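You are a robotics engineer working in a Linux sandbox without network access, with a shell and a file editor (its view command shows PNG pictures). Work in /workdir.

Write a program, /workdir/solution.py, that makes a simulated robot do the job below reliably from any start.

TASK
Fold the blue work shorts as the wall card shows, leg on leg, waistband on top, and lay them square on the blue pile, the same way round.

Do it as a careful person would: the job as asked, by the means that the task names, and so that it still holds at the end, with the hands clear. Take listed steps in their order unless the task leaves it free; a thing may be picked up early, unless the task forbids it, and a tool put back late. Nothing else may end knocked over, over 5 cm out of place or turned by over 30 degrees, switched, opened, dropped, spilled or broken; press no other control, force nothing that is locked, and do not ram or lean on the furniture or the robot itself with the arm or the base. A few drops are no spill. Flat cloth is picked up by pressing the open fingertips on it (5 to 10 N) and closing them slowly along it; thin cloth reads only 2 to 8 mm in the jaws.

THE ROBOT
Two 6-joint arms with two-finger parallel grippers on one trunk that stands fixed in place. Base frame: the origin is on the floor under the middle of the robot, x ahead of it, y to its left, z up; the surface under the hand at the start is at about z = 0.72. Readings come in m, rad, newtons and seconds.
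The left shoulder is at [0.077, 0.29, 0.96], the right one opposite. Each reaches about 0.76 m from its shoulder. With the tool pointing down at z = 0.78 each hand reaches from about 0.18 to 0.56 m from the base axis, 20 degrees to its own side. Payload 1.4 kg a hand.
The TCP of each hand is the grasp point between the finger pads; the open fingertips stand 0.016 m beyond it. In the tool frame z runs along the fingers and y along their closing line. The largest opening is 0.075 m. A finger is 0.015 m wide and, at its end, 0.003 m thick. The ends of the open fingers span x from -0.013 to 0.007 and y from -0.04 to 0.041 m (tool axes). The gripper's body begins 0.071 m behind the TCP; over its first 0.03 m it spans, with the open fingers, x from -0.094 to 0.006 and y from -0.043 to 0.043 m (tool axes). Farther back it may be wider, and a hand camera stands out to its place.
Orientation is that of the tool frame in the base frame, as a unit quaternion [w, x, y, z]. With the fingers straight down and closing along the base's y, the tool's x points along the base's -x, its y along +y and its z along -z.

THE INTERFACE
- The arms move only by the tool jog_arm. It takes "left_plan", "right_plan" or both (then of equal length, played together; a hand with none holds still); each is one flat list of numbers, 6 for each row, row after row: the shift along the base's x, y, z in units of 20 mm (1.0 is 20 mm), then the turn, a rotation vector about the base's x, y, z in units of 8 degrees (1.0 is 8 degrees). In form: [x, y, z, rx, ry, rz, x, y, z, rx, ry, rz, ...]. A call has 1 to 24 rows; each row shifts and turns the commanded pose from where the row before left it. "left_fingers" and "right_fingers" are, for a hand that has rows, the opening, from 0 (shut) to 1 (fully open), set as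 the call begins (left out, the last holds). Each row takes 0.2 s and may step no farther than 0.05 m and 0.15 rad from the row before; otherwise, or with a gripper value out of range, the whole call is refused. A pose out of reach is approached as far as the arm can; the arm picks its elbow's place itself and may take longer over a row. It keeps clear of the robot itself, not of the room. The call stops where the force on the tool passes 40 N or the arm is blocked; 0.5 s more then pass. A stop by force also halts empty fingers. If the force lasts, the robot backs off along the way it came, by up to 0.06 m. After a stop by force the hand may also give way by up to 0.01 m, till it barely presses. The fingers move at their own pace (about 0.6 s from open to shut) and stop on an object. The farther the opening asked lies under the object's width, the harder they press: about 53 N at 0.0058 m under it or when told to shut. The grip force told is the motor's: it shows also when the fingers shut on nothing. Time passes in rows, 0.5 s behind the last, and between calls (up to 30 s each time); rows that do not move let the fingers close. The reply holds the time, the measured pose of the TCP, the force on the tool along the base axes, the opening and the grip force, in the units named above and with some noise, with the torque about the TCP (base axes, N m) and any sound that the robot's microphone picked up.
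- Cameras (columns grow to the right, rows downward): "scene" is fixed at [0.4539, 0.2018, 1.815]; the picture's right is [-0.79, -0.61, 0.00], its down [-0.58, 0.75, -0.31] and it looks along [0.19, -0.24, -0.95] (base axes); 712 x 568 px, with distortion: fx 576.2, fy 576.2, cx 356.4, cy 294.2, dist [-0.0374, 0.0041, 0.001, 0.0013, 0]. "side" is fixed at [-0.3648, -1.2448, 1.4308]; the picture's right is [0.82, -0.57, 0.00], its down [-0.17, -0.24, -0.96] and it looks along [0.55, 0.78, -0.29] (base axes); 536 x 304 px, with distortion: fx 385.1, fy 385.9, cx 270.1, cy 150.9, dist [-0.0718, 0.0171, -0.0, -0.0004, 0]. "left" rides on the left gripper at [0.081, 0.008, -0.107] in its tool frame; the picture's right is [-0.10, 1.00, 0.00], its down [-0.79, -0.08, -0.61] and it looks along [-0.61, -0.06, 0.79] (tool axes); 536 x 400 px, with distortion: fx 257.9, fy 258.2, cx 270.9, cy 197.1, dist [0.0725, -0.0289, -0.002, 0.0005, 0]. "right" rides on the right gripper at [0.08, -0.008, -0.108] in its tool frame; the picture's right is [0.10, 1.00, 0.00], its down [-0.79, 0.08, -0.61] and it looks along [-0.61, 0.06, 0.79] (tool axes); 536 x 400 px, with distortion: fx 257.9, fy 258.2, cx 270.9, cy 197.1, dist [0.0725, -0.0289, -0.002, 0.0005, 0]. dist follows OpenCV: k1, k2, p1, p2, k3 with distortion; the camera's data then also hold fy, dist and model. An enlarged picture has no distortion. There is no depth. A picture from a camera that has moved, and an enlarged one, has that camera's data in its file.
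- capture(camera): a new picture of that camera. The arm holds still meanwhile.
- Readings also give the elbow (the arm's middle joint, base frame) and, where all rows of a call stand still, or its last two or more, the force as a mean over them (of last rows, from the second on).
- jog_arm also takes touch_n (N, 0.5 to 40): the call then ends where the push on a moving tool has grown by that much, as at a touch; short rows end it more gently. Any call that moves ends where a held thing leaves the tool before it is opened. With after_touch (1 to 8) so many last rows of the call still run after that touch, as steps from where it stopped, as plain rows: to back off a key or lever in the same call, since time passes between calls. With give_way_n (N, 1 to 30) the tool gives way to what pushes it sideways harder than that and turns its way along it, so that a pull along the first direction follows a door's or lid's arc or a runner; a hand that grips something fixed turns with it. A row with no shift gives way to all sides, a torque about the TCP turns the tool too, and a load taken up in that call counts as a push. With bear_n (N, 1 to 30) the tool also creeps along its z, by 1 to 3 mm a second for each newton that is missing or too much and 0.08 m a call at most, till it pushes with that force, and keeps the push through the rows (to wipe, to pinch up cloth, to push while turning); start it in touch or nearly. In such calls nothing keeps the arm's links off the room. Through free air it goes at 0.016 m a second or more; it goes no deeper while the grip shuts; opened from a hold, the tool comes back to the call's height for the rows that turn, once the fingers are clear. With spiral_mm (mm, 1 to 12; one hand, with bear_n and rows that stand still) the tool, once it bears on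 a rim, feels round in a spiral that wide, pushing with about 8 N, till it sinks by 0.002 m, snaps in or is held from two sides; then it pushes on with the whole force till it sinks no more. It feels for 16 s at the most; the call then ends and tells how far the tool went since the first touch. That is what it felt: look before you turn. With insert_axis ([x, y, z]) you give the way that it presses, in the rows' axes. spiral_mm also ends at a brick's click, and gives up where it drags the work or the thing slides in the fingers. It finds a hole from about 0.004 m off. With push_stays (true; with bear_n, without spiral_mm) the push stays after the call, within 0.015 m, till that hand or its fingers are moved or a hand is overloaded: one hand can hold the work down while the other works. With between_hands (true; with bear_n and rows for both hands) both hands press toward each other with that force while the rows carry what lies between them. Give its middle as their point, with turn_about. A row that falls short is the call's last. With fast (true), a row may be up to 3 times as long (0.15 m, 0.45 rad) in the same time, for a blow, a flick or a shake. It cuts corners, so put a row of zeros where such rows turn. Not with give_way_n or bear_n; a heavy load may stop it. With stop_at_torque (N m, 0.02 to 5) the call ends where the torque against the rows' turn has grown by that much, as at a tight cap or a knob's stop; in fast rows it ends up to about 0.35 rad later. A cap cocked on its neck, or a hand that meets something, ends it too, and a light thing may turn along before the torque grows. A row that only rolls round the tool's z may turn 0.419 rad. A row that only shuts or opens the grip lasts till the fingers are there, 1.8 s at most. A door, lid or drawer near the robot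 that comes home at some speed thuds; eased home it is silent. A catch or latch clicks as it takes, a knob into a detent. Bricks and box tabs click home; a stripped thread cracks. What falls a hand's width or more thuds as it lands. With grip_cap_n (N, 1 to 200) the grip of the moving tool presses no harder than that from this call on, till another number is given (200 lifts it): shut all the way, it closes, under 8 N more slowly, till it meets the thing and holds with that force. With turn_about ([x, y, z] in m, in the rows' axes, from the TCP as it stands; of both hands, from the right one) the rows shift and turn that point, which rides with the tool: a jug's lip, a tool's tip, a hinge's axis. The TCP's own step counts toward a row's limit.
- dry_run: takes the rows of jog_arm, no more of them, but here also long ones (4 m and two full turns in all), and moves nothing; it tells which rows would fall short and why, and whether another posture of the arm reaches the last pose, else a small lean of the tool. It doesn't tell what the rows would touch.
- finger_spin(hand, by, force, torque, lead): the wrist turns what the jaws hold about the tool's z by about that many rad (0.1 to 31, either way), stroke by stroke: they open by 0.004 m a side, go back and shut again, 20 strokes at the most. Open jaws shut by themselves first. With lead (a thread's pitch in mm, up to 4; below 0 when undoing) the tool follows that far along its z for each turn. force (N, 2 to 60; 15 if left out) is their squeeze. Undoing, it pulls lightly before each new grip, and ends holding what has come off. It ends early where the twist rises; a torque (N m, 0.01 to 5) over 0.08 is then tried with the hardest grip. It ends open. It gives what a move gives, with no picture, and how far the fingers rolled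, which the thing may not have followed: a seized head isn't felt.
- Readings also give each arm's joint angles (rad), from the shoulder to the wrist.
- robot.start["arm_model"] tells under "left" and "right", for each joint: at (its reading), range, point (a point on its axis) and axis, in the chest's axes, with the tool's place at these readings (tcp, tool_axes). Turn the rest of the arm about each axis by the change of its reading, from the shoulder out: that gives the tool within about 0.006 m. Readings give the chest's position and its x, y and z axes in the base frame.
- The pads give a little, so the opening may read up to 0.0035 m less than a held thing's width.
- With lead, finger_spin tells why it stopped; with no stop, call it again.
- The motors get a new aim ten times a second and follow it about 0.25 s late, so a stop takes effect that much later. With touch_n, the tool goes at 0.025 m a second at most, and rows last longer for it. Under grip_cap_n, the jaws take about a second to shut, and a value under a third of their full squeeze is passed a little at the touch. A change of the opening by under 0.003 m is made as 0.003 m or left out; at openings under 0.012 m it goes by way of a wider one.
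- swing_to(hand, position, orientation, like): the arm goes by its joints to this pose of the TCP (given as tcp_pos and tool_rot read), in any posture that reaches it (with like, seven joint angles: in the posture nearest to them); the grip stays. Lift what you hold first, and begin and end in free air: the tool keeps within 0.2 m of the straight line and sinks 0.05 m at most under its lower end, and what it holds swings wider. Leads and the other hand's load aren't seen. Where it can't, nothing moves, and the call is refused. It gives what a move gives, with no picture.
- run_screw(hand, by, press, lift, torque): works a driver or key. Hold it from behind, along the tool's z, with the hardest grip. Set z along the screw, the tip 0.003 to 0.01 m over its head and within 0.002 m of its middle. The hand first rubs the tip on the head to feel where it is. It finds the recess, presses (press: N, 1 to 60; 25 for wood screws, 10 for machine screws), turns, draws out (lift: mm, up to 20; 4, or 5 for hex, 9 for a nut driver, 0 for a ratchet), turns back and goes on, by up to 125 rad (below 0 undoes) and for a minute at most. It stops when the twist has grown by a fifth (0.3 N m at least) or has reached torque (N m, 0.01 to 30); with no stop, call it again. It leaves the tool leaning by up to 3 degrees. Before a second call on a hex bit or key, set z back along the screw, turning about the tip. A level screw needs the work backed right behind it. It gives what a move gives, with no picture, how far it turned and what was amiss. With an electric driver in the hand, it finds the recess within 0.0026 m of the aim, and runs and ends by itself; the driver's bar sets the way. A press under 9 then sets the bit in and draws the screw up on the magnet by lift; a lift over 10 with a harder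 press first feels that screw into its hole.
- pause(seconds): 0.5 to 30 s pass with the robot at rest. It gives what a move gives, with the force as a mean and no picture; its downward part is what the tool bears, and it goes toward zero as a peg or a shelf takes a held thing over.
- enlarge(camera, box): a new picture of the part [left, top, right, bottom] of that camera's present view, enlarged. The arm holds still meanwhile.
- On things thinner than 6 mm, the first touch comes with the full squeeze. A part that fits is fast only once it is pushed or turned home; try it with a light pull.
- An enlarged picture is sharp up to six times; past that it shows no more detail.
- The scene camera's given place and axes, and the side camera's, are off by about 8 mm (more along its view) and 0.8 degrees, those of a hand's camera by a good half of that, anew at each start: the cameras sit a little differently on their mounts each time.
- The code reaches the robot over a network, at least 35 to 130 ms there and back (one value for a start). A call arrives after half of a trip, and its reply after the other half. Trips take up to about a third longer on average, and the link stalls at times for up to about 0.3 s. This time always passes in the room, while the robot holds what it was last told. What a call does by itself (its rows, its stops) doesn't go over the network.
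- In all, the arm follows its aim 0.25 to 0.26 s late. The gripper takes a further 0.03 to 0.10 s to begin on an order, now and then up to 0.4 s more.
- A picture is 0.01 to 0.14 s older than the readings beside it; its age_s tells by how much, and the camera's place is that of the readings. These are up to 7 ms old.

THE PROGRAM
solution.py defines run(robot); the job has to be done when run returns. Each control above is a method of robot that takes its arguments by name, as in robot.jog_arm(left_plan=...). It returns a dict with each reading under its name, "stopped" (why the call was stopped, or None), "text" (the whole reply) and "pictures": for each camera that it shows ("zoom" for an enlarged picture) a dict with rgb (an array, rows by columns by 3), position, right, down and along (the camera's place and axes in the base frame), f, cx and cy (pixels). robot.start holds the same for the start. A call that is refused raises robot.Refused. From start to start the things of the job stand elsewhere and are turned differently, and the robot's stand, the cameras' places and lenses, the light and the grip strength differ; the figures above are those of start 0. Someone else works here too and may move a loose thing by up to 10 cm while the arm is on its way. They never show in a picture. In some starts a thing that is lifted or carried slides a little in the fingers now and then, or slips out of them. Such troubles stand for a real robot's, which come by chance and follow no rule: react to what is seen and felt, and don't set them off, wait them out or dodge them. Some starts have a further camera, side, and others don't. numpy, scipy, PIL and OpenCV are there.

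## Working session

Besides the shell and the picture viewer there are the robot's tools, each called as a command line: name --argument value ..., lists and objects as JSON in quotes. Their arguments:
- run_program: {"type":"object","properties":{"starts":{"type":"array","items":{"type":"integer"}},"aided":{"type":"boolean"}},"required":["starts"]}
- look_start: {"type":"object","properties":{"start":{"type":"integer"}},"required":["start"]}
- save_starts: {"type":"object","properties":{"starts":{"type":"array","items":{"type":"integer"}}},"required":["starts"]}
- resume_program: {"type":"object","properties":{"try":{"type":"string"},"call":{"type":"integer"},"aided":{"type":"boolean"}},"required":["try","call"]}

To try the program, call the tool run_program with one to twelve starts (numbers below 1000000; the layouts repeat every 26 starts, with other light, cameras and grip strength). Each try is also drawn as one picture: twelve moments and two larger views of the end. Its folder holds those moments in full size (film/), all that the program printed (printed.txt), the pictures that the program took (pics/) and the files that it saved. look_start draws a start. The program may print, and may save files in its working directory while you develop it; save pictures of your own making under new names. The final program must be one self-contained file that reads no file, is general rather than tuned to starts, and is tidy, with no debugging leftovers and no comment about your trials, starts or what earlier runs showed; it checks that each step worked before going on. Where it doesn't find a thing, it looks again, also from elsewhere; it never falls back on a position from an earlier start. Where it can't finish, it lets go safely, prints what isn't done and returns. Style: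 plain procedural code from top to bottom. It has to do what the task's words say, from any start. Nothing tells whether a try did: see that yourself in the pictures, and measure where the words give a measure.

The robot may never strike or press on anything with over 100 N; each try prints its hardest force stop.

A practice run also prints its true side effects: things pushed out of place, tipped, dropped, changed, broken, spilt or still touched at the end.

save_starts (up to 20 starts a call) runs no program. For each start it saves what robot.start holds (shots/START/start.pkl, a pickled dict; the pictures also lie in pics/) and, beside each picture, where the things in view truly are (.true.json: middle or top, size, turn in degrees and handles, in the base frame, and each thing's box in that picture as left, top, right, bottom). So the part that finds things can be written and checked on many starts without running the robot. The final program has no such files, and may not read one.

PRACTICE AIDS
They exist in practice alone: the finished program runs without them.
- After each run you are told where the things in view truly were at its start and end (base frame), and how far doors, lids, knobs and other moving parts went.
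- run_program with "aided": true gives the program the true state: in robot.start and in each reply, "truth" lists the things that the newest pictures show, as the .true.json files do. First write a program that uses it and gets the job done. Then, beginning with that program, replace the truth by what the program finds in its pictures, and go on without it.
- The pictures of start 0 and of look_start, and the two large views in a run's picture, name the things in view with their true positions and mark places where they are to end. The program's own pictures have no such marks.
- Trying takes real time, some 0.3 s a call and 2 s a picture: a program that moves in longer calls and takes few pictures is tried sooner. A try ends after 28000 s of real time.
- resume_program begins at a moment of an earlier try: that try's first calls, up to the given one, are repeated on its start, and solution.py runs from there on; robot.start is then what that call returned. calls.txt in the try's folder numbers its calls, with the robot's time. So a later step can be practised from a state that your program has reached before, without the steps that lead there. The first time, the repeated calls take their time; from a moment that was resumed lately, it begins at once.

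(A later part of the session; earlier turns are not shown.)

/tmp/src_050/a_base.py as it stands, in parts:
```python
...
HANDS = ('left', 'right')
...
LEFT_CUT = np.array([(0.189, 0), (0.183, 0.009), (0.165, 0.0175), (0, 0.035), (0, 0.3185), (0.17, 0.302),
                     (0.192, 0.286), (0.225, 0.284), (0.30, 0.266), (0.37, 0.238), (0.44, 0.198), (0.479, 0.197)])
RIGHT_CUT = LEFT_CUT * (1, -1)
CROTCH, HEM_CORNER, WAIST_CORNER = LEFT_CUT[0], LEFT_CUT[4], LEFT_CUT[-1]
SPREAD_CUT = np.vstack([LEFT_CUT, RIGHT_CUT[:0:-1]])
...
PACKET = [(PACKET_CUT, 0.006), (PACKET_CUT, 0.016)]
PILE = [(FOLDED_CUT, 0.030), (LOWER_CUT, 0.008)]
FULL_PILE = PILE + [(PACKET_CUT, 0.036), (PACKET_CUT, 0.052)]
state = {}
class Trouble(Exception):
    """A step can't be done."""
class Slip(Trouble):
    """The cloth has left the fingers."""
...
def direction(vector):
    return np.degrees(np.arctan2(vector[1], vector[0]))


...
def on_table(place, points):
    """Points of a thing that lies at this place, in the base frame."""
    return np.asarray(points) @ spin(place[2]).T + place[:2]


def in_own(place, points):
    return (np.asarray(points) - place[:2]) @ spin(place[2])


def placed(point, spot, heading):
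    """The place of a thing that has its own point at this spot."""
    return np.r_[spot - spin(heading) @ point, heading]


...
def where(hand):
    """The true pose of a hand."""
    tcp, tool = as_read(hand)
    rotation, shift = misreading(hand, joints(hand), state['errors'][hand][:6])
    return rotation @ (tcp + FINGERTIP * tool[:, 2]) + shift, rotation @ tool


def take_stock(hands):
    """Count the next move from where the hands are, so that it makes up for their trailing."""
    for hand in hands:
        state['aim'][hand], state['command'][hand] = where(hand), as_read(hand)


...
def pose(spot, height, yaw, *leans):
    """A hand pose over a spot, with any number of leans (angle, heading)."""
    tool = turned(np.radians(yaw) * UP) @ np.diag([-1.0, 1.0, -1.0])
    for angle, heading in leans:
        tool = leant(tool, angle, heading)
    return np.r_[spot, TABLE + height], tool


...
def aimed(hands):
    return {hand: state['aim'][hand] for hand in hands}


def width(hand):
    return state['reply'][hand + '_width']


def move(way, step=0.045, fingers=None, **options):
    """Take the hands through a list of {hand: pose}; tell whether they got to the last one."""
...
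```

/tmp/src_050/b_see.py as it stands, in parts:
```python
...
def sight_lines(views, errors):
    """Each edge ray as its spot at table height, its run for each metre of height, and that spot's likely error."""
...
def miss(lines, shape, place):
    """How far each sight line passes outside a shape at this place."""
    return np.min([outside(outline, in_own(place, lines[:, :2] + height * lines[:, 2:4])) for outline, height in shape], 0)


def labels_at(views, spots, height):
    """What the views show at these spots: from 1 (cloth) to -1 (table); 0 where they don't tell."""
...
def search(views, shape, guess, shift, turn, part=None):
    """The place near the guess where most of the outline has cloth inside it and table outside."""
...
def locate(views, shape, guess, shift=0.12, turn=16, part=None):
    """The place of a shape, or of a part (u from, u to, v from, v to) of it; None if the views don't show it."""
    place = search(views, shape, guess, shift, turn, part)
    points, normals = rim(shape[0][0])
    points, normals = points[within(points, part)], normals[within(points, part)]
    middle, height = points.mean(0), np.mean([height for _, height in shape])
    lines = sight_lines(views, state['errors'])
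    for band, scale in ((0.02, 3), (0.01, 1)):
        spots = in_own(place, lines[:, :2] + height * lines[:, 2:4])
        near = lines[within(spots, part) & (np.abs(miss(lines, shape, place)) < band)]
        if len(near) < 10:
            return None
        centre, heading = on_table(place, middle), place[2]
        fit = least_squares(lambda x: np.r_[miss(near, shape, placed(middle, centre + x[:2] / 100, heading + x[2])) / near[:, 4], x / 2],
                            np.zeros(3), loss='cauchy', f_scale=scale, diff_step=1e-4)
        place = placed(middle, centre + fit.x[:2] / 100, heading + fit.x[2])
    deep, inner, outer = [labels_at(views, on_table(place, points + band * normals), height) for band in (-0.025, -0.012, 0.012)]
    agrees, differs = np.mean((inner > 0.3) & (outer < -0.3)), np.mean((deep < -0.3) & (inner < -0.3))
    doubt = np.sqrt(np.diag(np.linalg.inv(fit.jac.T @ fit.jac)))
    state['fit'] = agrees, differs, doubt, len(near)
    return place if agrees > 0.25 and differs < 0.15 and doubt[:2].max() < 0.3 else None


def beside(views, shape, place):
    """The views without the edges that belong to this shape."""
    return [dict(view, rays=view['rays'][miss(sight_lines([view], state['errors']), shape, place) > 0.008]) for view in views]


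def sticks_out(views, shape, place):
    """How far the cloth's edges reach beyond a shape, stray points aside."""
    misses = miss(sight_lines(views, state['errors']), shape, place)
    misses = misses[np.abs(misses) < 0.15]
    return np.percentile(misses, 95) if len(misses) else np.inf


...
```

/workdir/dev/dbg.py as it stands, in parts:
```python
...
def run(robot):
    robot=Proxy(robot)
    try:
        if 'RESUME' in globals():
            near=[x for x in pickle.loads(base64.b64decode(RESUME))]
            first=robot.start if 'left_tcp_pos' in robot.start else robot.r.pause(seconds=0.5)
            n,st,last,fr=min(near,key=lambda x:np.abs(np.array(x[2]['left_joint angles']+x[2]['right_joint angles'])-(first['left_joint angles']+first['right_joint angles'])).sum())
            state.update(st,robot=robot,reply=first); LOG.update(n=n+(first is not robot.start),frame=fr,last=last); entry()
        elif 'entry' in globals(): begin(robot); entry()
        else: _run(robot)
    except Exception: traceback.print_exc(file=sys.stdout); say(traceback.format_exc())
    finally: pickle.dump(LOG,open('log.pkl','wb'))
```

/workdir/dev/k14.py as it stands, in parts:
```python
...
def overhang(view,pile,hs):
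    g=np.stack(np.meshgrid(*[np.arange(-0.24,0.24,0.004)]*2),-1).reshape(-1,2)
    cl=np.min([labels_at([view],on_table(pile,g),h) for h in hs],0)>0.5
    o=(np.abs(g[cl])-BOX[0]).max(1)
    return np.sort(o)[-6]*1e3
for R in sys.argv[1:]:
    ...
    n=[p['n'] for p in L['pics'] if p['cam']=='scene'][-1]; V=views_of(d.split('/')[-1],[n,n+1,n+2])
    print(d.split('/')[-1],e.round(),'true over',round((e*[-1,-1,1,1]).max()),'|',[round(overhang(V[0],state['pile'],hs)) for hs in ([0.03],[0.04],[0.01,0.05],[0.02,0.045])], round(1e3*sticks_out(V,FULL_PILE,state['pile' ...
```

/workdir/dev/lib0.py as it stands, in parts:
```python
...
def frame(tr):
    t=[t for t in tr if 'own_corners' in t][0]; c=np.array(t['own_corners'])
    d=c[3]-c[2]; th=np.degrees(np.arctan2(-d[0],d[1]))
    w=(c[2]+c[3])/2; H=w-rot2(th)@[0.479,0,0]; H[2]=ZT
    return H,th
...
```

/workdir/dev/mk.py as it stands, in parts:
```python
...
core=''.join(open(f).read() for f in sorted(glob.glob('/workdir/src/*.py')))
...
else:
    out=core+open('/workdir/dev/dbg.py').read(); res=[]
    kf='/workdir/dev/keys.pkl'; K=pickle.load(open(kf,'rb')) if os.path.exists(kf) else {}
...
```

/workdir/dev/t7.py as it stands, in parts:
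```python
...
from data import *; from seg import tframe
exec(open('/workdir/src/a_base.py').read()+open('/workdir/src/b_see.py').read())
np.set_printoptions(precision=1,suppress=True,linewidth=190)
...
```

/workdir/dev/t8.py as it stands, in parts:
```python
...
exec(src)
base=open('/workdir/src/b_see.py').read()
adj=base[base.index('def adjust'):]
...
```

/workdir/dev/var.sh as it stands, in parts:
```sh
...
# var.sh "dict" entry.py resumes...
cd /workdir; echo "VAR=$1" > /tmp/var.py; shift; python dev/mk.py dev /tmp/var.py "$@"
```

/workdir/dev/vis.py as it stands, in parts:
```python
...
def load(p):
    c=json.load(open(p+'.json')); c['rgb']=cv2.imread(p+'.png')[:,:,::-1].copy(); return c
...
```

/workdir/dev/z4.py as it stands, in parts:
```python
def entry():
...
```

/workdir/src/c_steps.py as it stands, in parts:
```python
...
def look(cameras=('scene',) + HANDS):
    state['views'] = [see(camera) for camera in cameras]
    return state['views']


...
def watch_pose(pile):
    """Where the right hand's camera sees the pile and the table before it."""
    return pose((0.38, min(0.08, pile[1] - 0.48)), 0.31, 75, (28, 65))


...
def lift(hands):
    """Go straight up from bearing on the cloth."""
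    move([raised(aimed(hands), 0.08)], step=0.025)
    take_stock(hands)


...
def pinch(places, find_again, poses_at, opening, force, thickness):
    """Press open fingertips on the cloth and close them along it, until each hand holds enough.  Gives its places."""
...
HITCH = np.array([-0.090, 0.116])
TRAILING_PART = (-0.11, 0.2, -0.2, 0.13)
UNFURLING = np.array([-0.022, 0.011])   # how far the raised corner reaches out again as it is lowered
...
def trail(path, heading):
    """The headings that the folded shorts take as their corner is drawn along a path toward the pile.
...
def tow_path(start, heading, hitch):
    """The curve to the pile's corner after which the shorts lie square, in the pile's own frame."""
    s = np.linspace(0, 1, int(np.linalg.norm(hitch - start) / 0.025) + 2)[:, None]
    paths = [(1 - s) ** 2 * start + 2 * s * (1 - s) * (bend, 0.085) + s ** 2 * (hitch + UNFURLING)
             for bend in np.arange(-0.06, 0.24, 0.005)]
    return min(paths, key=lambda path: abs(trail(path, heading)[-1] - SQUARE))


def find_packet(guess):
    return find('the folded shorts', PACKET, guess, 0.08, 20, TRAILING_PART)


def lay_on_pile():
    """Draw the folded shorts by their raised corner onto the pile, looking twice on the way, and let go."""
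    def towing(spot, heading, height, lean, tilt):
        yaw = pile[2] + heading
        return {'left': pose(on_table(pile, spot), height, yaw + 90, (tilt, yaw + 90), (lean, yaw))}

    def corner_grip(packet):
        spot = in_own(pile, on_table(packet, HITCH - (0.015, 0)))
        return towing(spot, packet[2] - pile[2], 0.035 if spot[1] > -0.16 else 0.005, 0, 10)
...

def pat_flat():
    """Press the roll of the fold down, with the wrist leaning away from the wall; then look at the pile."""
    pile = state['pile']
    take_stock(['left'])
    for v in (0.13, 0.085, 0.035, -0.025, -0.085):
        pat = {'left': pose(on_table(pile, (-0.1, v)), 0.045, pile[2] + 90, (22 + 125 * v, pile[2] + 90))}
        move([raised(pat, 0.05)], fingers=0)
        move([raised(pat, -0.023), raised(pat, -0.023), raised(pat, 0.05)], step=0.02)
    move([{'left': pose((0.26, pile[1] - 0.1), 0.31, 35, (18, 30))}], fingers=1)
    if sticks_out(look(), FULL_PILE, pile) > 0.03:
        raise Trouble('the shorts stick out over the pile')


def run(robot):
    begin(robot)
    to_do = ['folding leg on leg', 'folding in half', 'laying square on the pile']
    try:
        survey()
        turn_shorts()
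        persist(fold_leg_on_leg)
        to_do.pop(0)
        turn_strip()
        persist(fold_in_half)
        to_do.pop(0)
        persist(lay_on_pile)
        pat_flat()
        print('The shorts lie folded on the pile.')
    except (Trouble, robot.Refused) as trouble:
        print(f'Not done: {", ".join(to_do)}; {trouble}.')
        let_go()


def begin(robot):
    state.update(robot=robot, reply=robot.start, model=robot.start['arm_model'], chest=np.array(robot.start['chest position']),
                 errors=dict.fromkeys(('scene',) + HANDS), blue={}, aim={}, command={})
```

View /workdir/out/a.png

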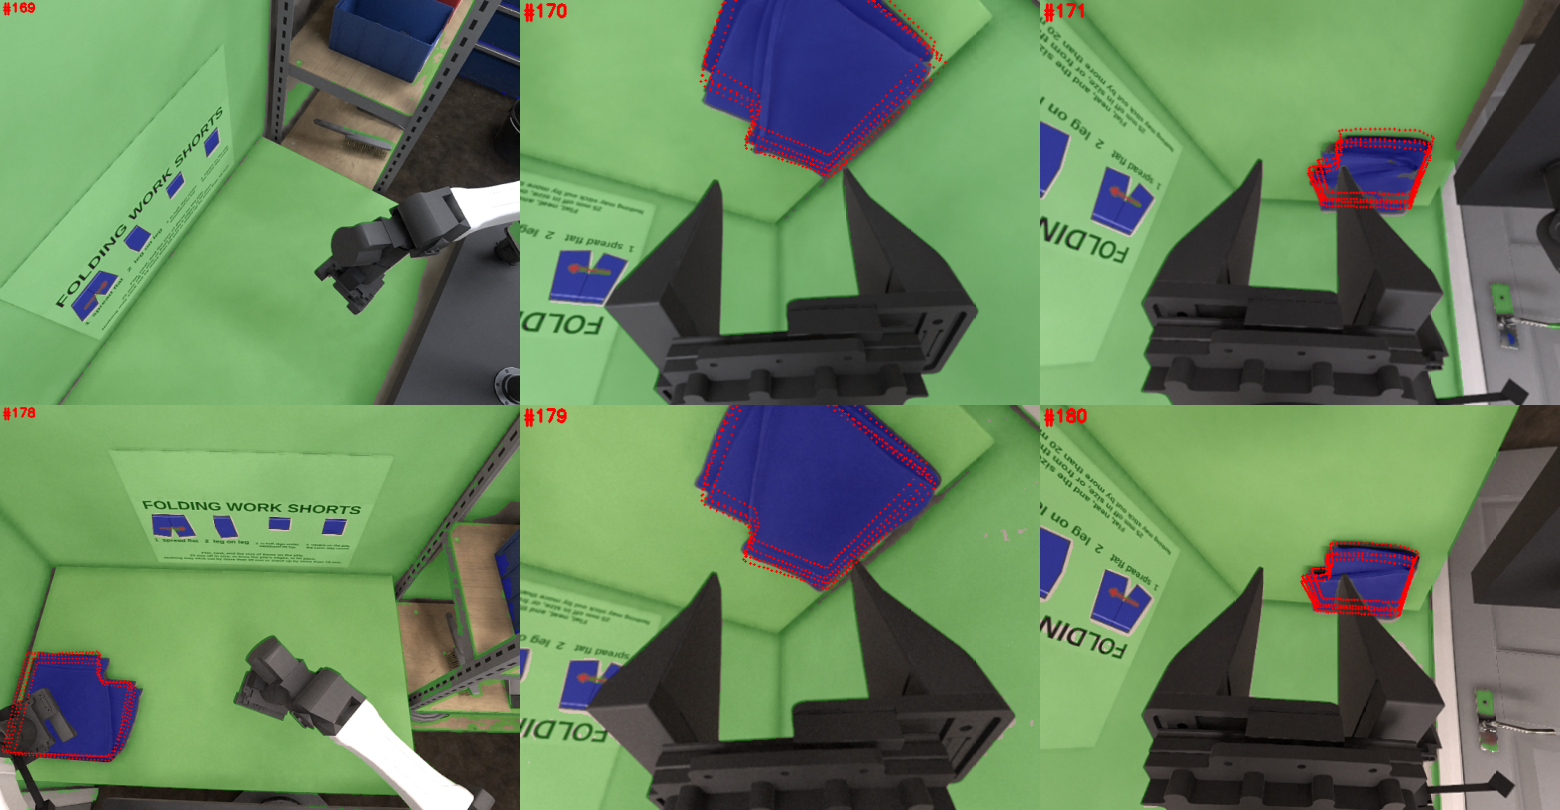

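```bash
cd /workdir; python - <<'E'
s=open('dev/k14.py').read()
s=s.replace("labels_at([view],","labels_at(view,").replace(">0.5",">0.9").replace("overhang(V[0],","overhang(V,").replace("return np.sort(o)[-6]*1e3","return np.sort(o)[-6]*1e3 if len(o)>6 else -99")
open('dev/k14.py','w').write(s)
E
python dev/k14.py 050 051 046 045
```

```text
050_start26 [ 7. 23.  9. 19.] true over 19 | [46, 38, 18, 26] 30
050_start27 [ 4. 10. -1.  1.] true over 1 | [46, 10, 1, 2] 11
050_start28 [ 4.  3. -4.  6.] true over 6 | [30, 22, 2, 10] 16
050_start29 [ 3. 16. 12. 24.] true over 24 | [18, 14, 6, 10] 23
050_start31 [12. -6.  2.  8.] true over 8 | [50, 34, 1, 2] 11
050_start32 [ 7. 11.  2. -4.] true over 2 | [25, 18, 1, 5] 14
050_start35 [  2. -18.   8. -15.] true over 18 | [46, 34, 18, 30] 18
050_start36 [18. 18.  2.  1.] true over 2 | [66, 46, 14, 30] 30
050_start38 [ 9. -1.  5.  6.] true over 6 | [18, 10, 1, 6] 5
050_start41 [-14.  -5.  -2.   8.] true over 14 | [46, 10, 9, 9] 11
050_start44 [-5. -1. -5. -2.] true over 5 | [22, 14, 2, 10] 12
050_start45 [ 1. 14.  4. 18.] true over 18 | [34, 22, 6, 18] 12
051_start5 [ 6. 42. 33. 50.] true over 50 | [30, 25, 17, 21] 18
051_start6 [-9. -9.  1.  8.] true over 9 | [38, 18, 5, 6] 11
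051_start7 [-9. -2. -3. 20.] true over 20 | [62, 46, 30, 34] 25
046_start0 [-9.  4.  0. 16.] true over 16 | [50, 38, 30, 34] 22
046_start2 [ -1. -11.  -9.   8.] true over 11 | [50, 34, 10, 22] 16
046_start4 [ -6. -10.  -4.   2.] true over 10 | [42, 38, 5, 6] 16
046_start8 [-15. -12.   1.  -3.] true over 15 | [18, 13, 9, 13] 16
046_start9 [  2. -14.   0.  -5.] true over 14 | [38, 30, 14, 18] 22
046_start12 [-17.   0.  -5.   8.] true over 17 | [17, 13, 13, 13] 14
046_start13 [-13.  -4.  -3.  -0.] true over 13 | [34, 26, 14, 18] 18
046_start14 [-20. -12.  -4.   4.] true over 20 | [26, 18, 13, 13] 18
046_start15 [-17. -16.  -5.   3.] true over 17 | [50, 17, 9, 13] 24
046_start16 [ -9. -20.  -2.  -9.] true over 20 | [26, 18, 13, 13] 22
046_start17 [ -9. -16.  -3.   0.] true over 16 | [13, 13, 5, 9] 19
046_start18 [-19. -24.  -6.  -1.] true over 24 | [38, 26, 14, 18] 24
045_start19 [  -8. -507.   68. -480.] true over 507 | [1, -3, -3, -3] 2
```

```bash
cd /workdir; for d in runs/050_* runs/051_start[567] runs/046_*; do echo -n "$(basename $d): "; grep "locate lay_on_pile \['s', 'r'\]" $d/log.txt | sed -E 's/.*-> (None|\[[^]]*\]) agree ([0-9.]+) differ ([0-9.]+).* n ([0-9]+)/\1 \2 \3 n\4/; s/\[[^]]*\]/ok/' | tr '\n' '|'; grep "locate find_strip" $d/log.txt | tail -1 | sed -E 's/.*agree/ strip agree/; s/doubt.*//'; done; grep "locate" runs/051_start5/log.txt | tail -8 | cut -c1-200
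```

```text
050_start26: ok 0.81 0.00 n131|ok 0.79 0.00 n103| strip agree 0.85 differ 0.00 
050_start27: ok 0.92 0.02 n174|ok 0.98 0.02 n149| strip agree 0.83 differ 0.00 
050_start28: ok 0.85 0.02 n125|ok 0.81 0.00 n95| strip agree 0.82 differ 0.00 
050_start29: ok 0.79 0.00 n129|ok 0.79 0.00 n107| strip agree 0.83 differ 0.00 
050_start31: ok 0.90 0.00 n159|ok 0.92 0.00 n124| strip agree 0.77 differ 0.00 
050_start32: ok 0.79 0.02 n108|ok 0.79 0.00 n93| strip agree 0.82 differ 0.00 
050_start35: ok 0.69 0.00 n133|ok 0.87 0.02 n132| strip agree 0.88 differ 0.00 
050_start36: ok 0.75 0.00 n128|ok 0.58 0.00 n90| strip agree 0.79 differ 0.00 
050_start38: ok 0.88 0.00 n151|ok 0.96 0.00 n160| strip agree 0.84 differ 0.00 
050_start41: ok 0.81 0.00 n144|ok 0.79 0.02 n148| strip agree 0.93 differ 0.00 
050_start44: ok 0.71 0.00 n85|ok 0.79 0.00 n108| strip agree 0.94 differ 0.00 
050_start45: ok 0.73 0.04 n151|ok 0.69 0.04 n114| strip agree 0.82 differ 0.00 
051_start5: None 0.71 0.29 n111|None 0.69 0.27 n89| strip agree 0.46 differ 0.10 
051_start6: ok 0.83 0.02 n140|ok 0.88 0.02 n127| strip agree 0.89 differ 0.00 
051_start7: ok 0.92 0.00 n161|ok 0.96 0.00 n160|ok 0.96 0.00 n157| strip agree 0.85 differ 0.00 
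046_start0: ok 0.92 0.02 n175|ok 0.83 0.02 n128| strip agree 0.84 differ 0.00 
046_start12: ok 0.79 0.00 n125|ok 0.79 0.00 n106| strip agree 0.84 differ 0.00 
046_start13: ok 0.81 0.00 n120|ok 0.81 0.00 n124| strip agree 0.88 differ 0.01 
046_start14: ok 0.73 0.04 n109|ok 0.83 0.02 n137| strip agree 0.79 differ 0.00 
046_start15: ok 0.77 0.02 n154|ok 0.75 0.02 n123| strip agree 0.77 differ 0.00 
046_start16: ok 0.88 0.00 n133|ok 0.92 0.00 n165| strip agree 0.84 differ 0.00 
046_start17: ok 0.90 0.00 n153|ok 0.87 0.00 n134| strip agree 0.84 differ 0.00 
046_start18: ok 0.88 0.00 n146|ok 0.96 0.00 n149| strip agree 0.92 differ 0.00 
046_start2: ok 0.77 0.04 n160|ok 0.81 0.04 n118| strip agree 0.74 differ 0.00 
046_start4: ok 0.85 0.04 n154|ok 0.81 0.02 n114| strip agree 0.79 differ 0.00 
046_start8: ok 0.77 0.00 n133|ok 0.83 0.02 n121| strip agree 0.90 differ 0.00 
046_start9: ok 0.85 0.00 n108|ok 0.90 0.00 n113| strip agree 0.89 differ 0.00 
#135 locate find_pile ['s', 'l', 'r', 'l'] guess [ 0.477  0.572 -3.073] -> [ 0.476  0.579 -3.139] agree 0.78 differ 0.00 doubt [0.04  0.051 0.25 ] n 513
#140 locate find_strip ['s', 'l', 'r'] guess [  0.273   0.24  -11.97 ] -> [  0.272   0.237 -11.382] agree 0.70 differ 0.00 doubt [0.052 0.02  0.098] n 391
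#158 locate find_pile ['s', 'l', 'r', 'l'] guess [ 0.476  0.579 -3.139] -> [ 0.476  0.579 -3.177] agree 0.77 differ 0.00 doubt [0.039 0.05  0.253] n 523
#163 locate find_strip ['s', 'l', 'r'] guess [  0.273   0.24  -11.97 ] -> [  0.23    0.245 -10.752] agree 0.50 differ 0.11 doubt [0.051 0.044 0.175] n 284
#167 locate find_strip ['s', 'l', 'r'] guess [  0.23    0.245 -10.752] -> [  0.229   0.244 -10.323] agree 0.46 differ 0.10 doubt [0.065 0.037 0.194] n 255
#178 locate lay_on_pile ['s', 'l', 'r'] guess [ 0.476  0.579 -3.177] -> [ 0.477  0.569 -1.908] agree 0.82 differ 0.00 doubt [0.082 0.052 0.305] n 154
#181 locate lay_on_pile ['s', 'r'] guess [  0.462   0.314 -51.17 ] -> None agree 0.71 differ 0.29 doubt [0.142 0.108 0.627] n 111
#184 locate lay_on_pile ['s', 'r'] guess [  0.496   0.398 -43.77 ] -> None agree 0.69 differ 0.27 doubt [0.145 0.085 0.617] n 89
```

```bash
cd /workdir; python - <<'E'
p='src/c_steps.py'; s=open(p).read()
a=s.index("def lay_on_pile():"); b=s.index("def pat_flat():")
s=s[:a]+'''def at_corner(spot, heading, height, lean, tilt):
    """The left hand at the corner of the folded shorts, whose spot and heading are in the pile's own frame."""
    yaw = state['pile'][2] + heading
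    return {'left': pose(on_table(state['pile'], spot), height, yaw + 90, (tilt, yaw + 90), (lean, yaw))}


def tow(hitch, halt):
    """Draw the folded shorts along their curve, until the hand has come to this v of the pile."""
    pile = state['pile']
    heading = state['shorts'][2] - pile[2]
    path = tow_path(in_own(pile, where('left')[0][:2]), heading, hitch)
    headings, to_go = trail(path, heading), np.linalg.norm(path - path[-1], axis=1)
    move([at_corner(path[k], headings[k], np.interp(to_go[k], (0, 0.11), (0.06, 0.085)), 19 + 22 * to_go[k],
                    np.interp(to_go[k], (0.11, 0.26, 0.5), (38, 20, -5)))
          for k in range(1, max(2, np.sum(path[:, 1] < halt)))], step=0.03)
    spot = where('left')[0][:2]
    state['shorts'] = placed(hitch, spot, pile[2] + headings[np.linalg.norm(on_table(pile, path) - spot, axis=1).argmin()])
    if width('left') < 0.004:
        raise Slip('the folded shorts slipped out of the fingers')


def lay_on_pile():
    """Draw the folded shorts by their raised corner onto the pile, looking twice on the way, and let go."""
    def corner_grip(packet):
        spot = in_own(state['pile'], on_table(packet, HITCH - (0.015, 0)))
        return at_corner(spot, packet[2] - state['pile'][2], 0.035 if spot[1] > -0.16 else 0.005, 0, 10)

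    if width('left') > 0.02:
        move([{'right': watch_pose(state['pile'])}])
        state['shorts'] = pinch(find_packet(state['shorts']), find_packet, corner_grip, 1, 9, 0.005)
        lift(['left'])
    pile = locate(beside(look(), PACKET, state['shorts']), PILE, state['pile'])
    if pile is not None and np.linalg.norm(pile[:2] - state['pile'][:2]) > 0.015:
        state['pile'] = pile
    take_stock(['left'])
    hitch, recognised = HITCH, False
    for halt in (-0.11, -0.01):
        tow(hitch, halt)
        views = beside(look(['scene', 'right']), PILE, state['pile'])
        packet = locate(views, PACKET, state['shorts'], 0.04, 16, TRAILING_PART)
        if packet is not None:
            state['shorts'], recognised = packet, True
            hitch = 0.6 * HITCH + 0.4 * in_own(packet, where('left')[0][:2])
    if not recognised:
        raise Trouble('the second fold has not left the shorts in shape')
    tow(hitch, np.inf)
    take_stock(['left'])
    move([at_corner(hitch + UNFURLING, 0, 0.05, 20, 38)])
    move([aimed(['left'])], fingers=0.6)
    move([at_corner(hitch + UNFURLING - (0.015, 0.025), 0, 0.10, 10, 38)])


'''+s[b:]
a=s.index("\n\ndef begin(robot):")
s=s[:a]
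s=s.replace("    begin(robot)\n","""    state.update(robot=robot, reply=robot.start, model=robot.start['arm_model'], chest=np.array(robot.start['chest position']),
                 errors=dict.fromkeys(('scene',) + HANDS), blue={}, aim={}, command={})
""")
open(p,'w').write(s)
p='src/a_base.py'; s=open(p).read()
s=s.replace("CROTCH, HEM_CORNER, WAIST_CORNER = LEFT_CUT[0], LEFT_CUT[4], LEFT_CUT[-1]","CROTCH, HEM_CORNER = LEFT_CUT[0], LEFT_CUT[4]")
open(p,'w').write(s)
p='src/b_see.py'; s=open(p).read()
s=s.replace("    state['fit'] = agrees, differs, doubt, len(near)\n","")
open(p,'w').write(s)
p='dev/mk.py'; s=open(p).read()
s=s.replace("    out=core+open(","    core=core.replace('    return place if agrees >',\"    state['fit'] = agrees, differs, doubt, len(near)\\n    return place if agrees >\")\n    out=core+open(")
open(p,'w').write(s)
s=open('dev/k14.py').read()
s=s[:s.index("    print(d.split")]+"""    so=lambda W,q:round(1e3*np.percentile((lambda m:m[np.abs(m)<0.15])(miss(sight_lines(W,state['errors']),FULL_PILE,state['pile'])),q))
    print(d.split('/')[-1],'true over',round((e*[-1,-1,1,1]).max()),'| all',so(V,95),'s+l',so(V[:2],95),so(V[:2],98))
"""
open('dev/k15.py','w').write(s)
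E
python dev/k15.py 050 051 046 | column -c 200; tail -42 src/c_steps.py
```

```text
            state['shorts'], recognised = packet, True
            hitch = 0.6 * HITCH + 0.4 * in_own(packet, where('left')[0][:2])
    if not recognised:
        raise Trouble('the second fold has not left the shorts in shape')
    tow(hitch, np.inf)
    take_stock(['left'])
    move([at_corner(hitch + UNFURLING, 0, 0.05, 20, 38)])
    move([aimed(['left'])], fingers=0.6)
    move([at_corner(hitch + UNFURLING - (0.015, 0.025), 0, 0.10, 10, 38)])


def pat_flat():
    """Press the roll of the fold down, with the wrist leaning away from the wall; then look at the pile."""
    pile = state['pile']
    take_stock(['left'])
    for v in (0.13, 0.085, 0.035, -0.025, -0.085):
        pat = {'left': pose(on_table(pile, (-0.1, v)), 0.045, pile[2] + 90, (22 + 125 * v, pile[2] + 90))}
        move([raised(pat, 0.05)], fingers=0)
        move([raised(pat, -0.023), raised(pat, -0.023), raised(pat, 0.05)], step=0.02)
    move([{'left': pose((0.26, pile[1] - 0.1), 0.31, 35, (18, 30))}], fingers=1)
    if sticks_out(look(), FULL_PILE, pile) > 0.03:
        raise Trouble('the shorts stick out over the pile')


def run(robot):
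    state.update(robot=robot, reply=robot.start, model=robot.start['arm_model'], chest=np.array(robot.start['chest position']),
                 errors=dict.fromkeys(('scene',) + HANDS), blue={}, aim={}, command={})
    to_do = ['folding leg on leg', 'folding in half', 'laying square on the pile']
    try:
        survey()
        turn_shorts()
        persist(fold_leg_on_leg)
        to_do.pop(0)
        turn_strip()
        persist(fold_in_half)
        to_do.pop(0)
        persist(lay_on_pile)
        pat_flat()
        print('The shorts lie folded on the pile.')
    except (Trouble, robot.Refused) as trouble:
        print(f'Not done: {", ".join(to_do)}; {trouble}.')
        let_go()bash: column: command not found
Exception ignored on flushing sys.stdout:
BrokenPipeError: [Errno 32] Broken pipe
```

```bash
cd /workdir; echo >> src/c_steps.py; tail -c 50 src/c_steps.py | od -c | tail -3; python dev/k15.py 050 051 046 | paste - -
```

```text
0000040                                   l   e   t   _   g   o   (   )
0000060  \n  \n
0000062
050_start26 true over 19 | all 30 s+l 21 30	050_start27 true over 1 | all 11 s+l 7 13
050_start28 true over 6 | all 16 s+l 5 16	050_start29 true over 24 | all 23 s+l 18 27
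050_start31 true over 8 | all 11 s+l 9 11	050_start32 true over 2 | all 14 s+l 9 20
050_start35 true over 18 | all 18 s+l 17 20	050_start36 true over 2 | all 30 s+l 28 29
050_start38 true over 6 | all 5 s+l 3 4	050_start41 true over 14 | all 11 s+l 7 10
050_start44 true over 5 | all 12 s+l 10 14	050_start45 true over 18 | all 12 s+l 8 17
051_start5 true over 50 | all 18 s+l 14 20	051_start6 true over 9 | all 11 s+l 9 13
051_start7 true over 20 | all 25 s+l 8 12	046_start0 true over 16 | all 22 s+l 6 23
046_start2 true over 11 | all 16 s+l 16 17	046_start4 true over 10 | all 16 s+l 13 15
046_start8 true over 15 | all 16 s+l 16 18	046_start9 true over 14 | all 22 s+l 22 24
046_start12 true over 17 | all 14 s+l 12 16	046_start13 true over 13 | all 18 s+l 12 17
046_start14 true over 20 | all 18 s+l 17 20	046_start15 true over 17 | all 24 s+l 26 28
046_start16 true over 20 | all 22 s+l 22 27	046_start17 true over 16 | all 19 s+l 20 23
046_start18 true over 24 | all 24 s+l 25 29	
```

```bash
cd /workdir; python - <<'E'
p='src/c_steps.py'; s=open(p).read().rstrip('\n')+'\n'
s=s.replace("sticks_out(look(), FULL_PILE, pile) > 0.03","sticks_out(look(['scene', 'left']), FULL_PILE, pile) > 0.035")
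open(p,'w').write(s)
E
cat > dev/k16.py <<'E'
"what explains the final offset"
exec(open('/workdir/dev/off.py').read())
import re
rows=[]
for R in sys.argv[1:]:
  for d in sorted(glob.glob(f'/workdir/runs/{R}_*'),key=lambda s:int(s.split('start')[1])):
    L=pickle.load(open(d+'/log.pkl','rb')); T=open(d+'/log.txt').read().split('\n'); TP=L.get('pile')
    tr={p['n']:t for p in L['pics'] for t in p['truth'] or [] if 'own_corners' in t}; t=tr[max(tr)]
    if t['lies_open']>0.36: continue
    P=L['states'][max(L['states'])][0]['pile']; fr=L['frame']; TPf=np.r_[on_table(fr,TP[:2]),TP[2]+fr[2]]
    o=in_own(TP,np.array(t['own_corners']+[t['neck']]+t['corners'])[:,:2])*1e3; B,B1,A1,A,N=o[:5]; K=o[5:]
    nl=K[np.argmin(K[:,0]-K[:,1])]; h=np.mean([direction(N-(A+A1)/2)-90,direction(N-nl)])
    mv=[l for l in T if re.match(r'#\d+ (lay_on_pile|tow) .* l p=',l)]; ps=[in_own(P,np.array(re.search(r'p=\[(.*?)\]',l)[1].split(),float)[:2])*1e3 for l in mv]
    tow=[l for l in T if l.startswith('TOW')]; own=np.array(re.findall(r'\[(.*?)\]',tow[-1])[1].split(),float)*1e3
    c=in_own(TP,t['centre'][:2])*1e3
    # truth at the second halt
    n2=[p['n'] for p in L['pics'] if p['cam']=='scene'][-2]; t2=[tr[k] for k in tr if 0<=k-n2<=1]
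    c2=in_own(TP,t2[-1]['centre'][:2])*1e3 if t2 else np.zeros(2)
    lo,hi=o.min(0),o.max(0); e=np.r_[lo,hi]-[-139,-158.5,139,158.5]
    print(f"{d.split('/')[-1]:12s} h {h:5.1f} centre {c.round()} edges {e.round()} own {own.round()} hand halt {ps[-5].round()} end {ps[-4].round()} down {ps[-3].round()} open {ps[-2].round()} pile err {(in_own(TPf,P[:2])*1e3).round()} {P[2]-TPf[2]:.1f} c2-hand {(c2-ps[-5]).round()}")
    rows.append([h,*c,*e,*own,*ps[-3],*ps[-2],*(in_own(TPf,P[:2])*1e3),P[2]-TPf[2]])
np.save('/tmp/k16.npy',rows)
E
python dev/k16.py 046 050
```

```text
046_start0   h  -7.6 centre [-23.  29.] edges [-9.  4.  0. 16.] own [-87. 119.] hand halt [ 18. -27.] end [-89. 128.] down [-99. 136.] open [-121.  144.] pile err [-2.  2.] -0.3 c2-hand [-40.  55.]
046_start2   h   1.6 centre [-24.  25.] edges [ -1. -11.  -9.   8.] own [-90. 118.] hand halt [  9. -30.] end [-98. 124.] down [-103.  132.] open [-119.  143.] pile err [-10.   9.] 0.8 c2-hand [-31.  55.]
046_start4   h  -2.3 centre [-17.  20.] edges [ -6. -10.  -4.   2.] own [-86. 121.] hand halt [ 22. -27.] end [-86. 123.] down [-99. 138.] open [-120.  153.] pile err [-4.  1.] -0.1 c2-hand [-38.  47.]
046_start8   h  -6.1 centre [-21.  13.] edges [-15. -12.   1.  -3.] own [-91. 118.] hand halt [  8. -22.] end [-99. 123.] down [-104.  133.] open [-120.  143.] pile err [-0.  0.] -0.1 c2-hand [-29.  35.]
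046_start9   h  -1.7 centre [-15.  20.] edges [  2. -14.   0.  -5.] own [-91. 119.] hand halt [  5. -43.] end [-97. 123.] down [-102.  132.] open [-121.  144.] pile err [-1. 18.] -0.1 c2-hand [-20.  62.]
046_start12  h  -4.7 centre [-23.  22.] edges [-17.   0.  -5.   8.] own [-86. 112.] hand halt [ -3. -45.] end [-94. 118.] down [-99. 126.] open [-117.  136.] pile err [-2.  1.] 0.1 c2-hand [-19.  66.]
046_start13  h  -3.9 centre [-18.  14.] edges [-13.  -4.  -3.  -0.] own [-84. 114.] hand halt [ -5. -35.] end [-90. 118.] down [-95. 130.] open [-116.  137.] pile err [ 2. -4.] -0.1 c2-hand [-12.  49.]
046_start14  h   1.0 centre [-24.  22.] edges [-20. -12.  -4.   4.] own [-86. 121.] hand halt [ -6. -36.] end [-93. 121.] down [-101.  136.] open [-114.  147.] pile err [-0.  7.] -0.2 c2-hand [-17.  58.]
046_start15  h  -4.8 centre [-23.  13.] edges [-17. -16.  -5.   3.] own [-81. 124.] hand halt [  3. -27.] end [-93. 131.] down [-95. 137.] open [-104.  145.] pile err [-2.  5.] 0.3 c2-hand [-26.  40.]
046_start16  h  -3.8 centre [-19.  12.] edges [ -9. -20.  -2.  -9.] own [-87. 121.] hand halt [ -1. -40.] end [-95. 122.] down [-100.  135.] open [-116.  146.] pile err [2. 8.] -0.5 c2-hand [-18.  52.]
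046_start17  h  -0.6 centre [-16.  19.] edges [ -9. -16.  -3.   0.] own [-84. 117.] hand halt [  6. -51.] end [-92. 123.] down [-96. 131.] open [-110.  141.] pile err [-1.  6.] -0.4 c2-hand [-21.  70.]
046_start18  h  -4.3 centre [-21.  14.] edges [-19. -24.  -6.  -1.] own [-84. 121.] hand halt [-19. -36.] end [-95. 122.] down [-99. 135.] open [-111.  147.] pile err [-1.  7.] 0.3 c2-hand [-2. 49.]
050_start26  h   3.5 centre [-7. 36.] edges [ 7. 23.  9. 19.] own [-90. 111.] hand halt [ 33. -27.] end [-93. 120.] down [-107.  129.] open [-122.  138.] pile err [0. 1.] -0.5 c2-hand [   3. -129.]
050_start27  h   0.0 centre [-13.  28.] edges [ 4. 10. -1.  1.] own [-87. 120.] hand halt [ 40. -29.] end [-93. 124.] down [-105.  136.] open [-117.  145.] pile err [-2.  2.] -0.3 c2-hand [ -12. -131.]
050_start28  h   0.2 centre [-17.  27.] edges [ 4.  3. -4.  6.] own [-88. 116.] hand halt [ 23. -32.] end [-95. 123.] down [-106.  132.] open [-118.  141.] pile err [-5.  6.] 0.6 c2-hand [   2. -128.]
050_start29  h   5.3 centre [-3. 36.] edges [ 3. 16. 12. 24.] own [-87. 113.] hand halt [ 30. -33.] end [-88. 118.] down [-104.  131.] open [-121.  140.] pile err [-2.  2.] -0.4 c2-hand [   6. -131.]
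050_start31  h   1.0 centre [-15.  26.] edges [12. -6.  2.  8.] own [-85. 121.] hand halt [ 30. -38.] end [-93. 121.] down [-103.  138.] open [-115.  146.] pile err [-0.  9.] -0.7 c2-hand [  -4. -128.]
050_start32  h   0.8 centre [-11.  22.] edges [ 7. 11.  2. -4.] own [-93. 112.] hand halt [ 47. -31.] end [-99. 121.] down [-106.  127.] open [-118.  133.] pile err [-3.  6.] -0.3 c2-hand [ -19. -133.]
050_start35  h  -3.2 centre [-8.  7.] edges [  2. -18.   8. -15.] own [-91. 122.] hand halt [ 16. -27.] end [-96. 123.] down [-105.  139.] open [-121.  148.] pile err [1. 1.] -0.1 c2-hand [  22. -146.]
050_start36  h  -0.9 centre [ 0. 28.] edges [18. 18.  2.  1.] own [-89. 112.] hand halt [ 19. -39.] end [-92. 118.] down [-100.  130.] open [-121.  138.] pile err [-2. -5.] -0.3 c2-hand [  20. -135.]
050_start38  h   0.0 centre [-9. 29.] edges [ 9. -1.  5.  6.] own [-88. 115.] hand halt [  5. -26.] end [-94. 119.] down [-100.  130.] open [-119.  140.] pile err [0. 1.] -0.2 c2-hand [  30. -124.]
050_start41  h  -2.3 centre [-20.  24.] edges [-14.  -5.  -2.   8.] own [-91. 118.] hand halt [ 23. -28.] end [-102.  126.] down [-106.  134.] open [-116.  142.] pile err [-1.  2.] -0.0 c2-hand [  12. -130.]
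050_start44  h   0.2 centre [-15.  20.] edges [-5. -1. -5. -2.] own [-86. 115.] hand halt [  4. -33.] end [-96. 123.] down [-103.  129.] open [-113.  135.] pile err [-3.  7.] 0.3 c2-hand [  36. -123.]
050_start45  h  -5.1 centre [-16.  34.] edges [ 1. 14.  4. 18.] own [-94. 115.] hand halt [ 24. -32.] end [-94. 124.] down [-107.  134.] open [-123.  143.] pile err [-1. -1.] 0.3 c2-hand [  10. -130.]
```

```bash
cd /workdir; ls runs/046_start0 runs/050_start26 | head -30; grep -n "HITCH" /tmp/src_037/c_steps.py; ls runs | sed 's/_start.*//' | uniq -c | tail -22 | tr '\n' ' '; python - <<'E'
import re,glob,numpy as np
exec(open('/workdir/dev/off.py').read())
for R in('046','050'):
  for d in sorted(glob.glob(f'/workdir/runs/{R}_*'),key=lambda s:int(s.split('start')[1])):
    T=open(d+'/log.txt').read().split('\n'); out=[]
    for i,l in enumerate(T):
        m=re.match(r"#(\d+) locate lay_on_pile \['s', 'r'\] guess \[(.*?)\] -> \[(.*?)\]",l)
        if m:
            mv=[x for x in T[:i] if re.match(r'#\d+ lay_on_pile .* l p=',x)][-1]; spot=np.array(re.search(r'p=\[(.*?)\]',mv)[1].split(),float)[:2]
            out.append((in_own(np.array(m[3].split(),float),spot)*1e3).round())
    tow=[re.findall(r'\[(.*?)\]',l)[1] for l in T if l.startswith('TOW')]
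    print(d[-11:],out,tow)
E
```

```text
runs/046_start0:
calls.txt
film
film.png
log.pkl
log.txt
pics
printed.txt
solution.py

runs/050_start26:
calls.txt
film
film.png
log.pkl
log.txt
pics
printed.txt
solution.py
130:HITCH = np.array([-0.095, 0.120])
359:    pile, hitch = state['pile'], HITCH
     12 030       1 031       1 032       1 033       1 034       1 035       1 036      12 037       1 038       1 039       1 040       1 041       1 042       1 043       1 044       1 045      12 046       1 047       1 048       1 049      12 050       8 051 /046_start0 [array([-79., 115.]), array([-84., 123.])] ['-0.09   0.116', '-0.085  0.116', '-0.087  0.119']
/046_start2 [array([-86., 116.]), array([-90., 120.])] ['-0.09   0.116', '-0.088  0.116', '-0.09   0.118']
/046_start4 [array([-76., 121.]), array([-80., 129.])] ['-0.09   0.116', '-0.085  0.118', '-0.086  0.121']
/046_start8 [array([-89., 105.]), array([-92., 120.])] ['-0.09   0.116', '-0.09   0.112', '-0.091  0.118']
/046_start9 [array([-88., 114.]), array([-94., 123.])] ['-0.09   0.116', '-0.089  0.116', '-0.091  0.119']
046_start12 [array([-80., 100.]), array([-80., 105.])] ['-0.09   0.116', '-0.086  0.109', '-0.086  0.112']
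046_start13 [array([-74., 105.]), array([-76., 110.])] ['-0.09   0.116', '-0.083  0.112', '-0.084  0.114']
046_start14 [array([-77., 121.]), array([-79., 127.])] ['-0.09   0.116', '-0.085  0.118', '-0.086  0.121']
046_start15 [array([-75., 123.]), array([-66., 137.])] ['-0.09   0.116', '-0.084  0.119', '-0.081  0.124']
046_start16 [array([-78., 119.]), array([-83., 128.])] ['-0.09   0.116', '-0.085  0.117', '-0.087  0.121']
046_start17 [array([-76., 113.]), array([-76., 117.])] ['-0.09   0.116', '-0.084  0.115', '-0.084  0.117']
046_start18 [array([-73., 123.]), array([-75., 128.])] ['-0.09   0.116', '-0.083  0.119', '-0.084  0.121']
050_start26 [array([-88., 100.]), array([-88., 105.])] ['-0.09   0.116', '-0.089  0.11 ', '-0.09   0.111']
050_start27 [array([-85., 119.]), array([-83., 126.])] ['-0.09   0.116', '-0.088  0.117', '-0.087  0.12 ']
050_start28 [array([-86., 119.]), array([-85., 115.])] ['-0.09   0.116', '-0.088  0.117', '-0.088  0.116']
050_start29 [array([-80., 105.]), array([-83., 109.])] ['-0.09   0.116', '-0.086  0.112', '-0.087  0.113']
050_start31 [array([-75., 122.]), array([-78., 129.])] ['-0.09   0.116', '-0.084  0.118', '-0.085  0.121']
050_start32 [array([-95.,  97.]), array([-97., 106.])] ['-0.09   0.116', '-0.092  0.109', '-0.093  0.112']
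050_start35 [array([-90., 116.]), array([-94., 131.])] ['-0.09   0.116', '-0.09   0.116', '-0.091  0.122']
050_start36 [array([-85.,  99.]), array([-87., 106.])] ['-0.09   0.116', '-0.088  0.109', '-0.089  0.112']
050_start38 [array([-81., 112.]), array([-83., 114.])] ['-0.09   0.116', '-0.087  0.114', '-0.088  0.115']
050_start41 [array([-90., 104.]), array([-92., 121.])] ['-0.09   0.116', '-0.09   0.112', '-0.091  0.118']
050_start44 [array([-79., 110.]), array([-81., 114.])] ['-0.09   0.116', '-0.085  0.114', '-0.086  0.115']
050_start45 [array([-101.,  113.]), array([-100.,  115.])] ['-0.09   0.116', '-0.094  0.115', '-0.094  0.115']
```

```bash
cd /workdir; python - <<'E'
import numpy as np
r=np.load('/tmp/k16.npy'); run=np.r_[[0]*12,[1]*12]
h=r[:,0]; c=r[:,1:3]; e=r[:,3:7]; own=(r[:,7:9]-np.array([-90,116]))/0.4; down=r[:,9:11]; perr=r[:,13:15]
mid=(e[:,:2]+e[:,2:])/2
def dm(x): return x-np.array([x[run==k].mean(0) for k in run])
def reg(y,X,name):
    y=dm(y); X=dm(X); b=np.linalg.lstsq(X,y,rcond=None)[0]; res=y-X@b; se=np.sqrt(np.diag(np.linalg.inv(X.T@X))*res@res/(24-2-X.shape[1])) if 0 else np.sqrt(np.diag(np.linalg.inv(X.T@X))*(res@res)/(22-X.shape[1]))
    print(name,'sd %.1f -> %.1f'%(y.std(),res.std()),b.round(2),se.round(2))
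for k,n in enumerate('uv'):
    reg(mid[:,k],own[:,[k]],'mid '+n+' ~ own')
    reg(mid[:,k],np.c_[own[:,k],h],'mid '+n+' ~ own,h')
    reg(c[:,k],np.c_[own[:,k],h],'centre '+n+' ~ own,h')
    reg(mid[:,k],np.c_[own[:,k],h,perr[:,k]],'mid '+n+' ~ own,h,perr')
reg(h,own,'h~own')
reg(e[:,3]-e[:,1],own,'size v~own'); reg(e[:,1],own[:,[1]],'lo v~own'); reg(e[:,3],own[:,[1]],'hi v~own')
E
```

```text
mid u ~ own sd 4.6 -> 4.5 [-0.16] [0.14]
mid u ~ own,h sd 4.6 -> 4.3 [-0.19  0.49] [0.14 0.37]
centre u ~ own,h sd 4.6 -> 4.4 [-0.03  0.53] [0.14 0.38]
mid u ~ own,h,perr sd 4.6 -> 4.2 [-0.22  0.63  0.43] [0.14 0.39 0.42]
mid v ~ own sd 8.3 -> 6.6 [-0.6] [0.17]
mid v ~ own,h sd 8.3 -> 6.6 [-0.58  0.21] [0.18 0.57]
centre v ~ own,h sd 6.5 -> 5.6 [-0.3   0.68] [0.15 0.48]
mid v ~ own,h,perr sd 8.3 -> 6.4 [-0.48  0.59 -0.47] [0.2  0.64 0.39]
h~own sd 2.7 -> 2.5 [ 0.09 -0.08] [0.08 0.07]
size v~own sd 7.9 -> 6.7 [0.14 0.45] [0.22 0.18]
lo v~own sd 9.7 -> 6.8 [-0.83] [0.18]
hi v~own sd 8.6 -> 8.1 [-0.36] [0.21]
```

```bash
cd /workdir; python - <<'E'
p='src/c_steps.py'; s=open(p).read()
s=s.replace("hitch = 0.6 * HITCH + 0.4 * in_own(packet, where('left')[0][:2])","hitch = HITCH + np.clip((0.55, 0.9) * (in_own(packet, where('left')[0][:2]) - HITCH), -0.02, 0.02)")
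open(p,'w').write(s)
p='dev/dbg.py'; s=open(p).read()
s=s.replace("elif 'entry' in globals(): begin(robot); entry()\n        else","else").replace("entry()\n        else: _run","entry()\n        else: _run")
open(p,'w').write(s)
E
tail -8 dev/dbg.py; python dev/mk.py dev
```

```text
        if 'RESUME' in globals():
            near=[x for x in pickle.loads(base64.b64decode(RESUME))]
            first=robot.start if 'left_tcp_pos' in robot.start else robot.r.pause(seconds=0.5)
            n,st,last,fr=min(near,key=lambda x:np.abs(np.array(x[2]['left_joint angles']+x[2]['right_joint angles'])-(first['left_joint angles']+first['right_joint angles'])).sum())
            state.update(st,robot=robot,reply=first); LOG.update(n=n+(first is not robot.start),frame=fr,last=last); entry()
        else: _run(robot)
    except Exception: traceback.print_exc(file=sys.stdout); say(traceback.format_exc())
    finally: pickle.dump(LOG,open('log.pkl','wb'))
```

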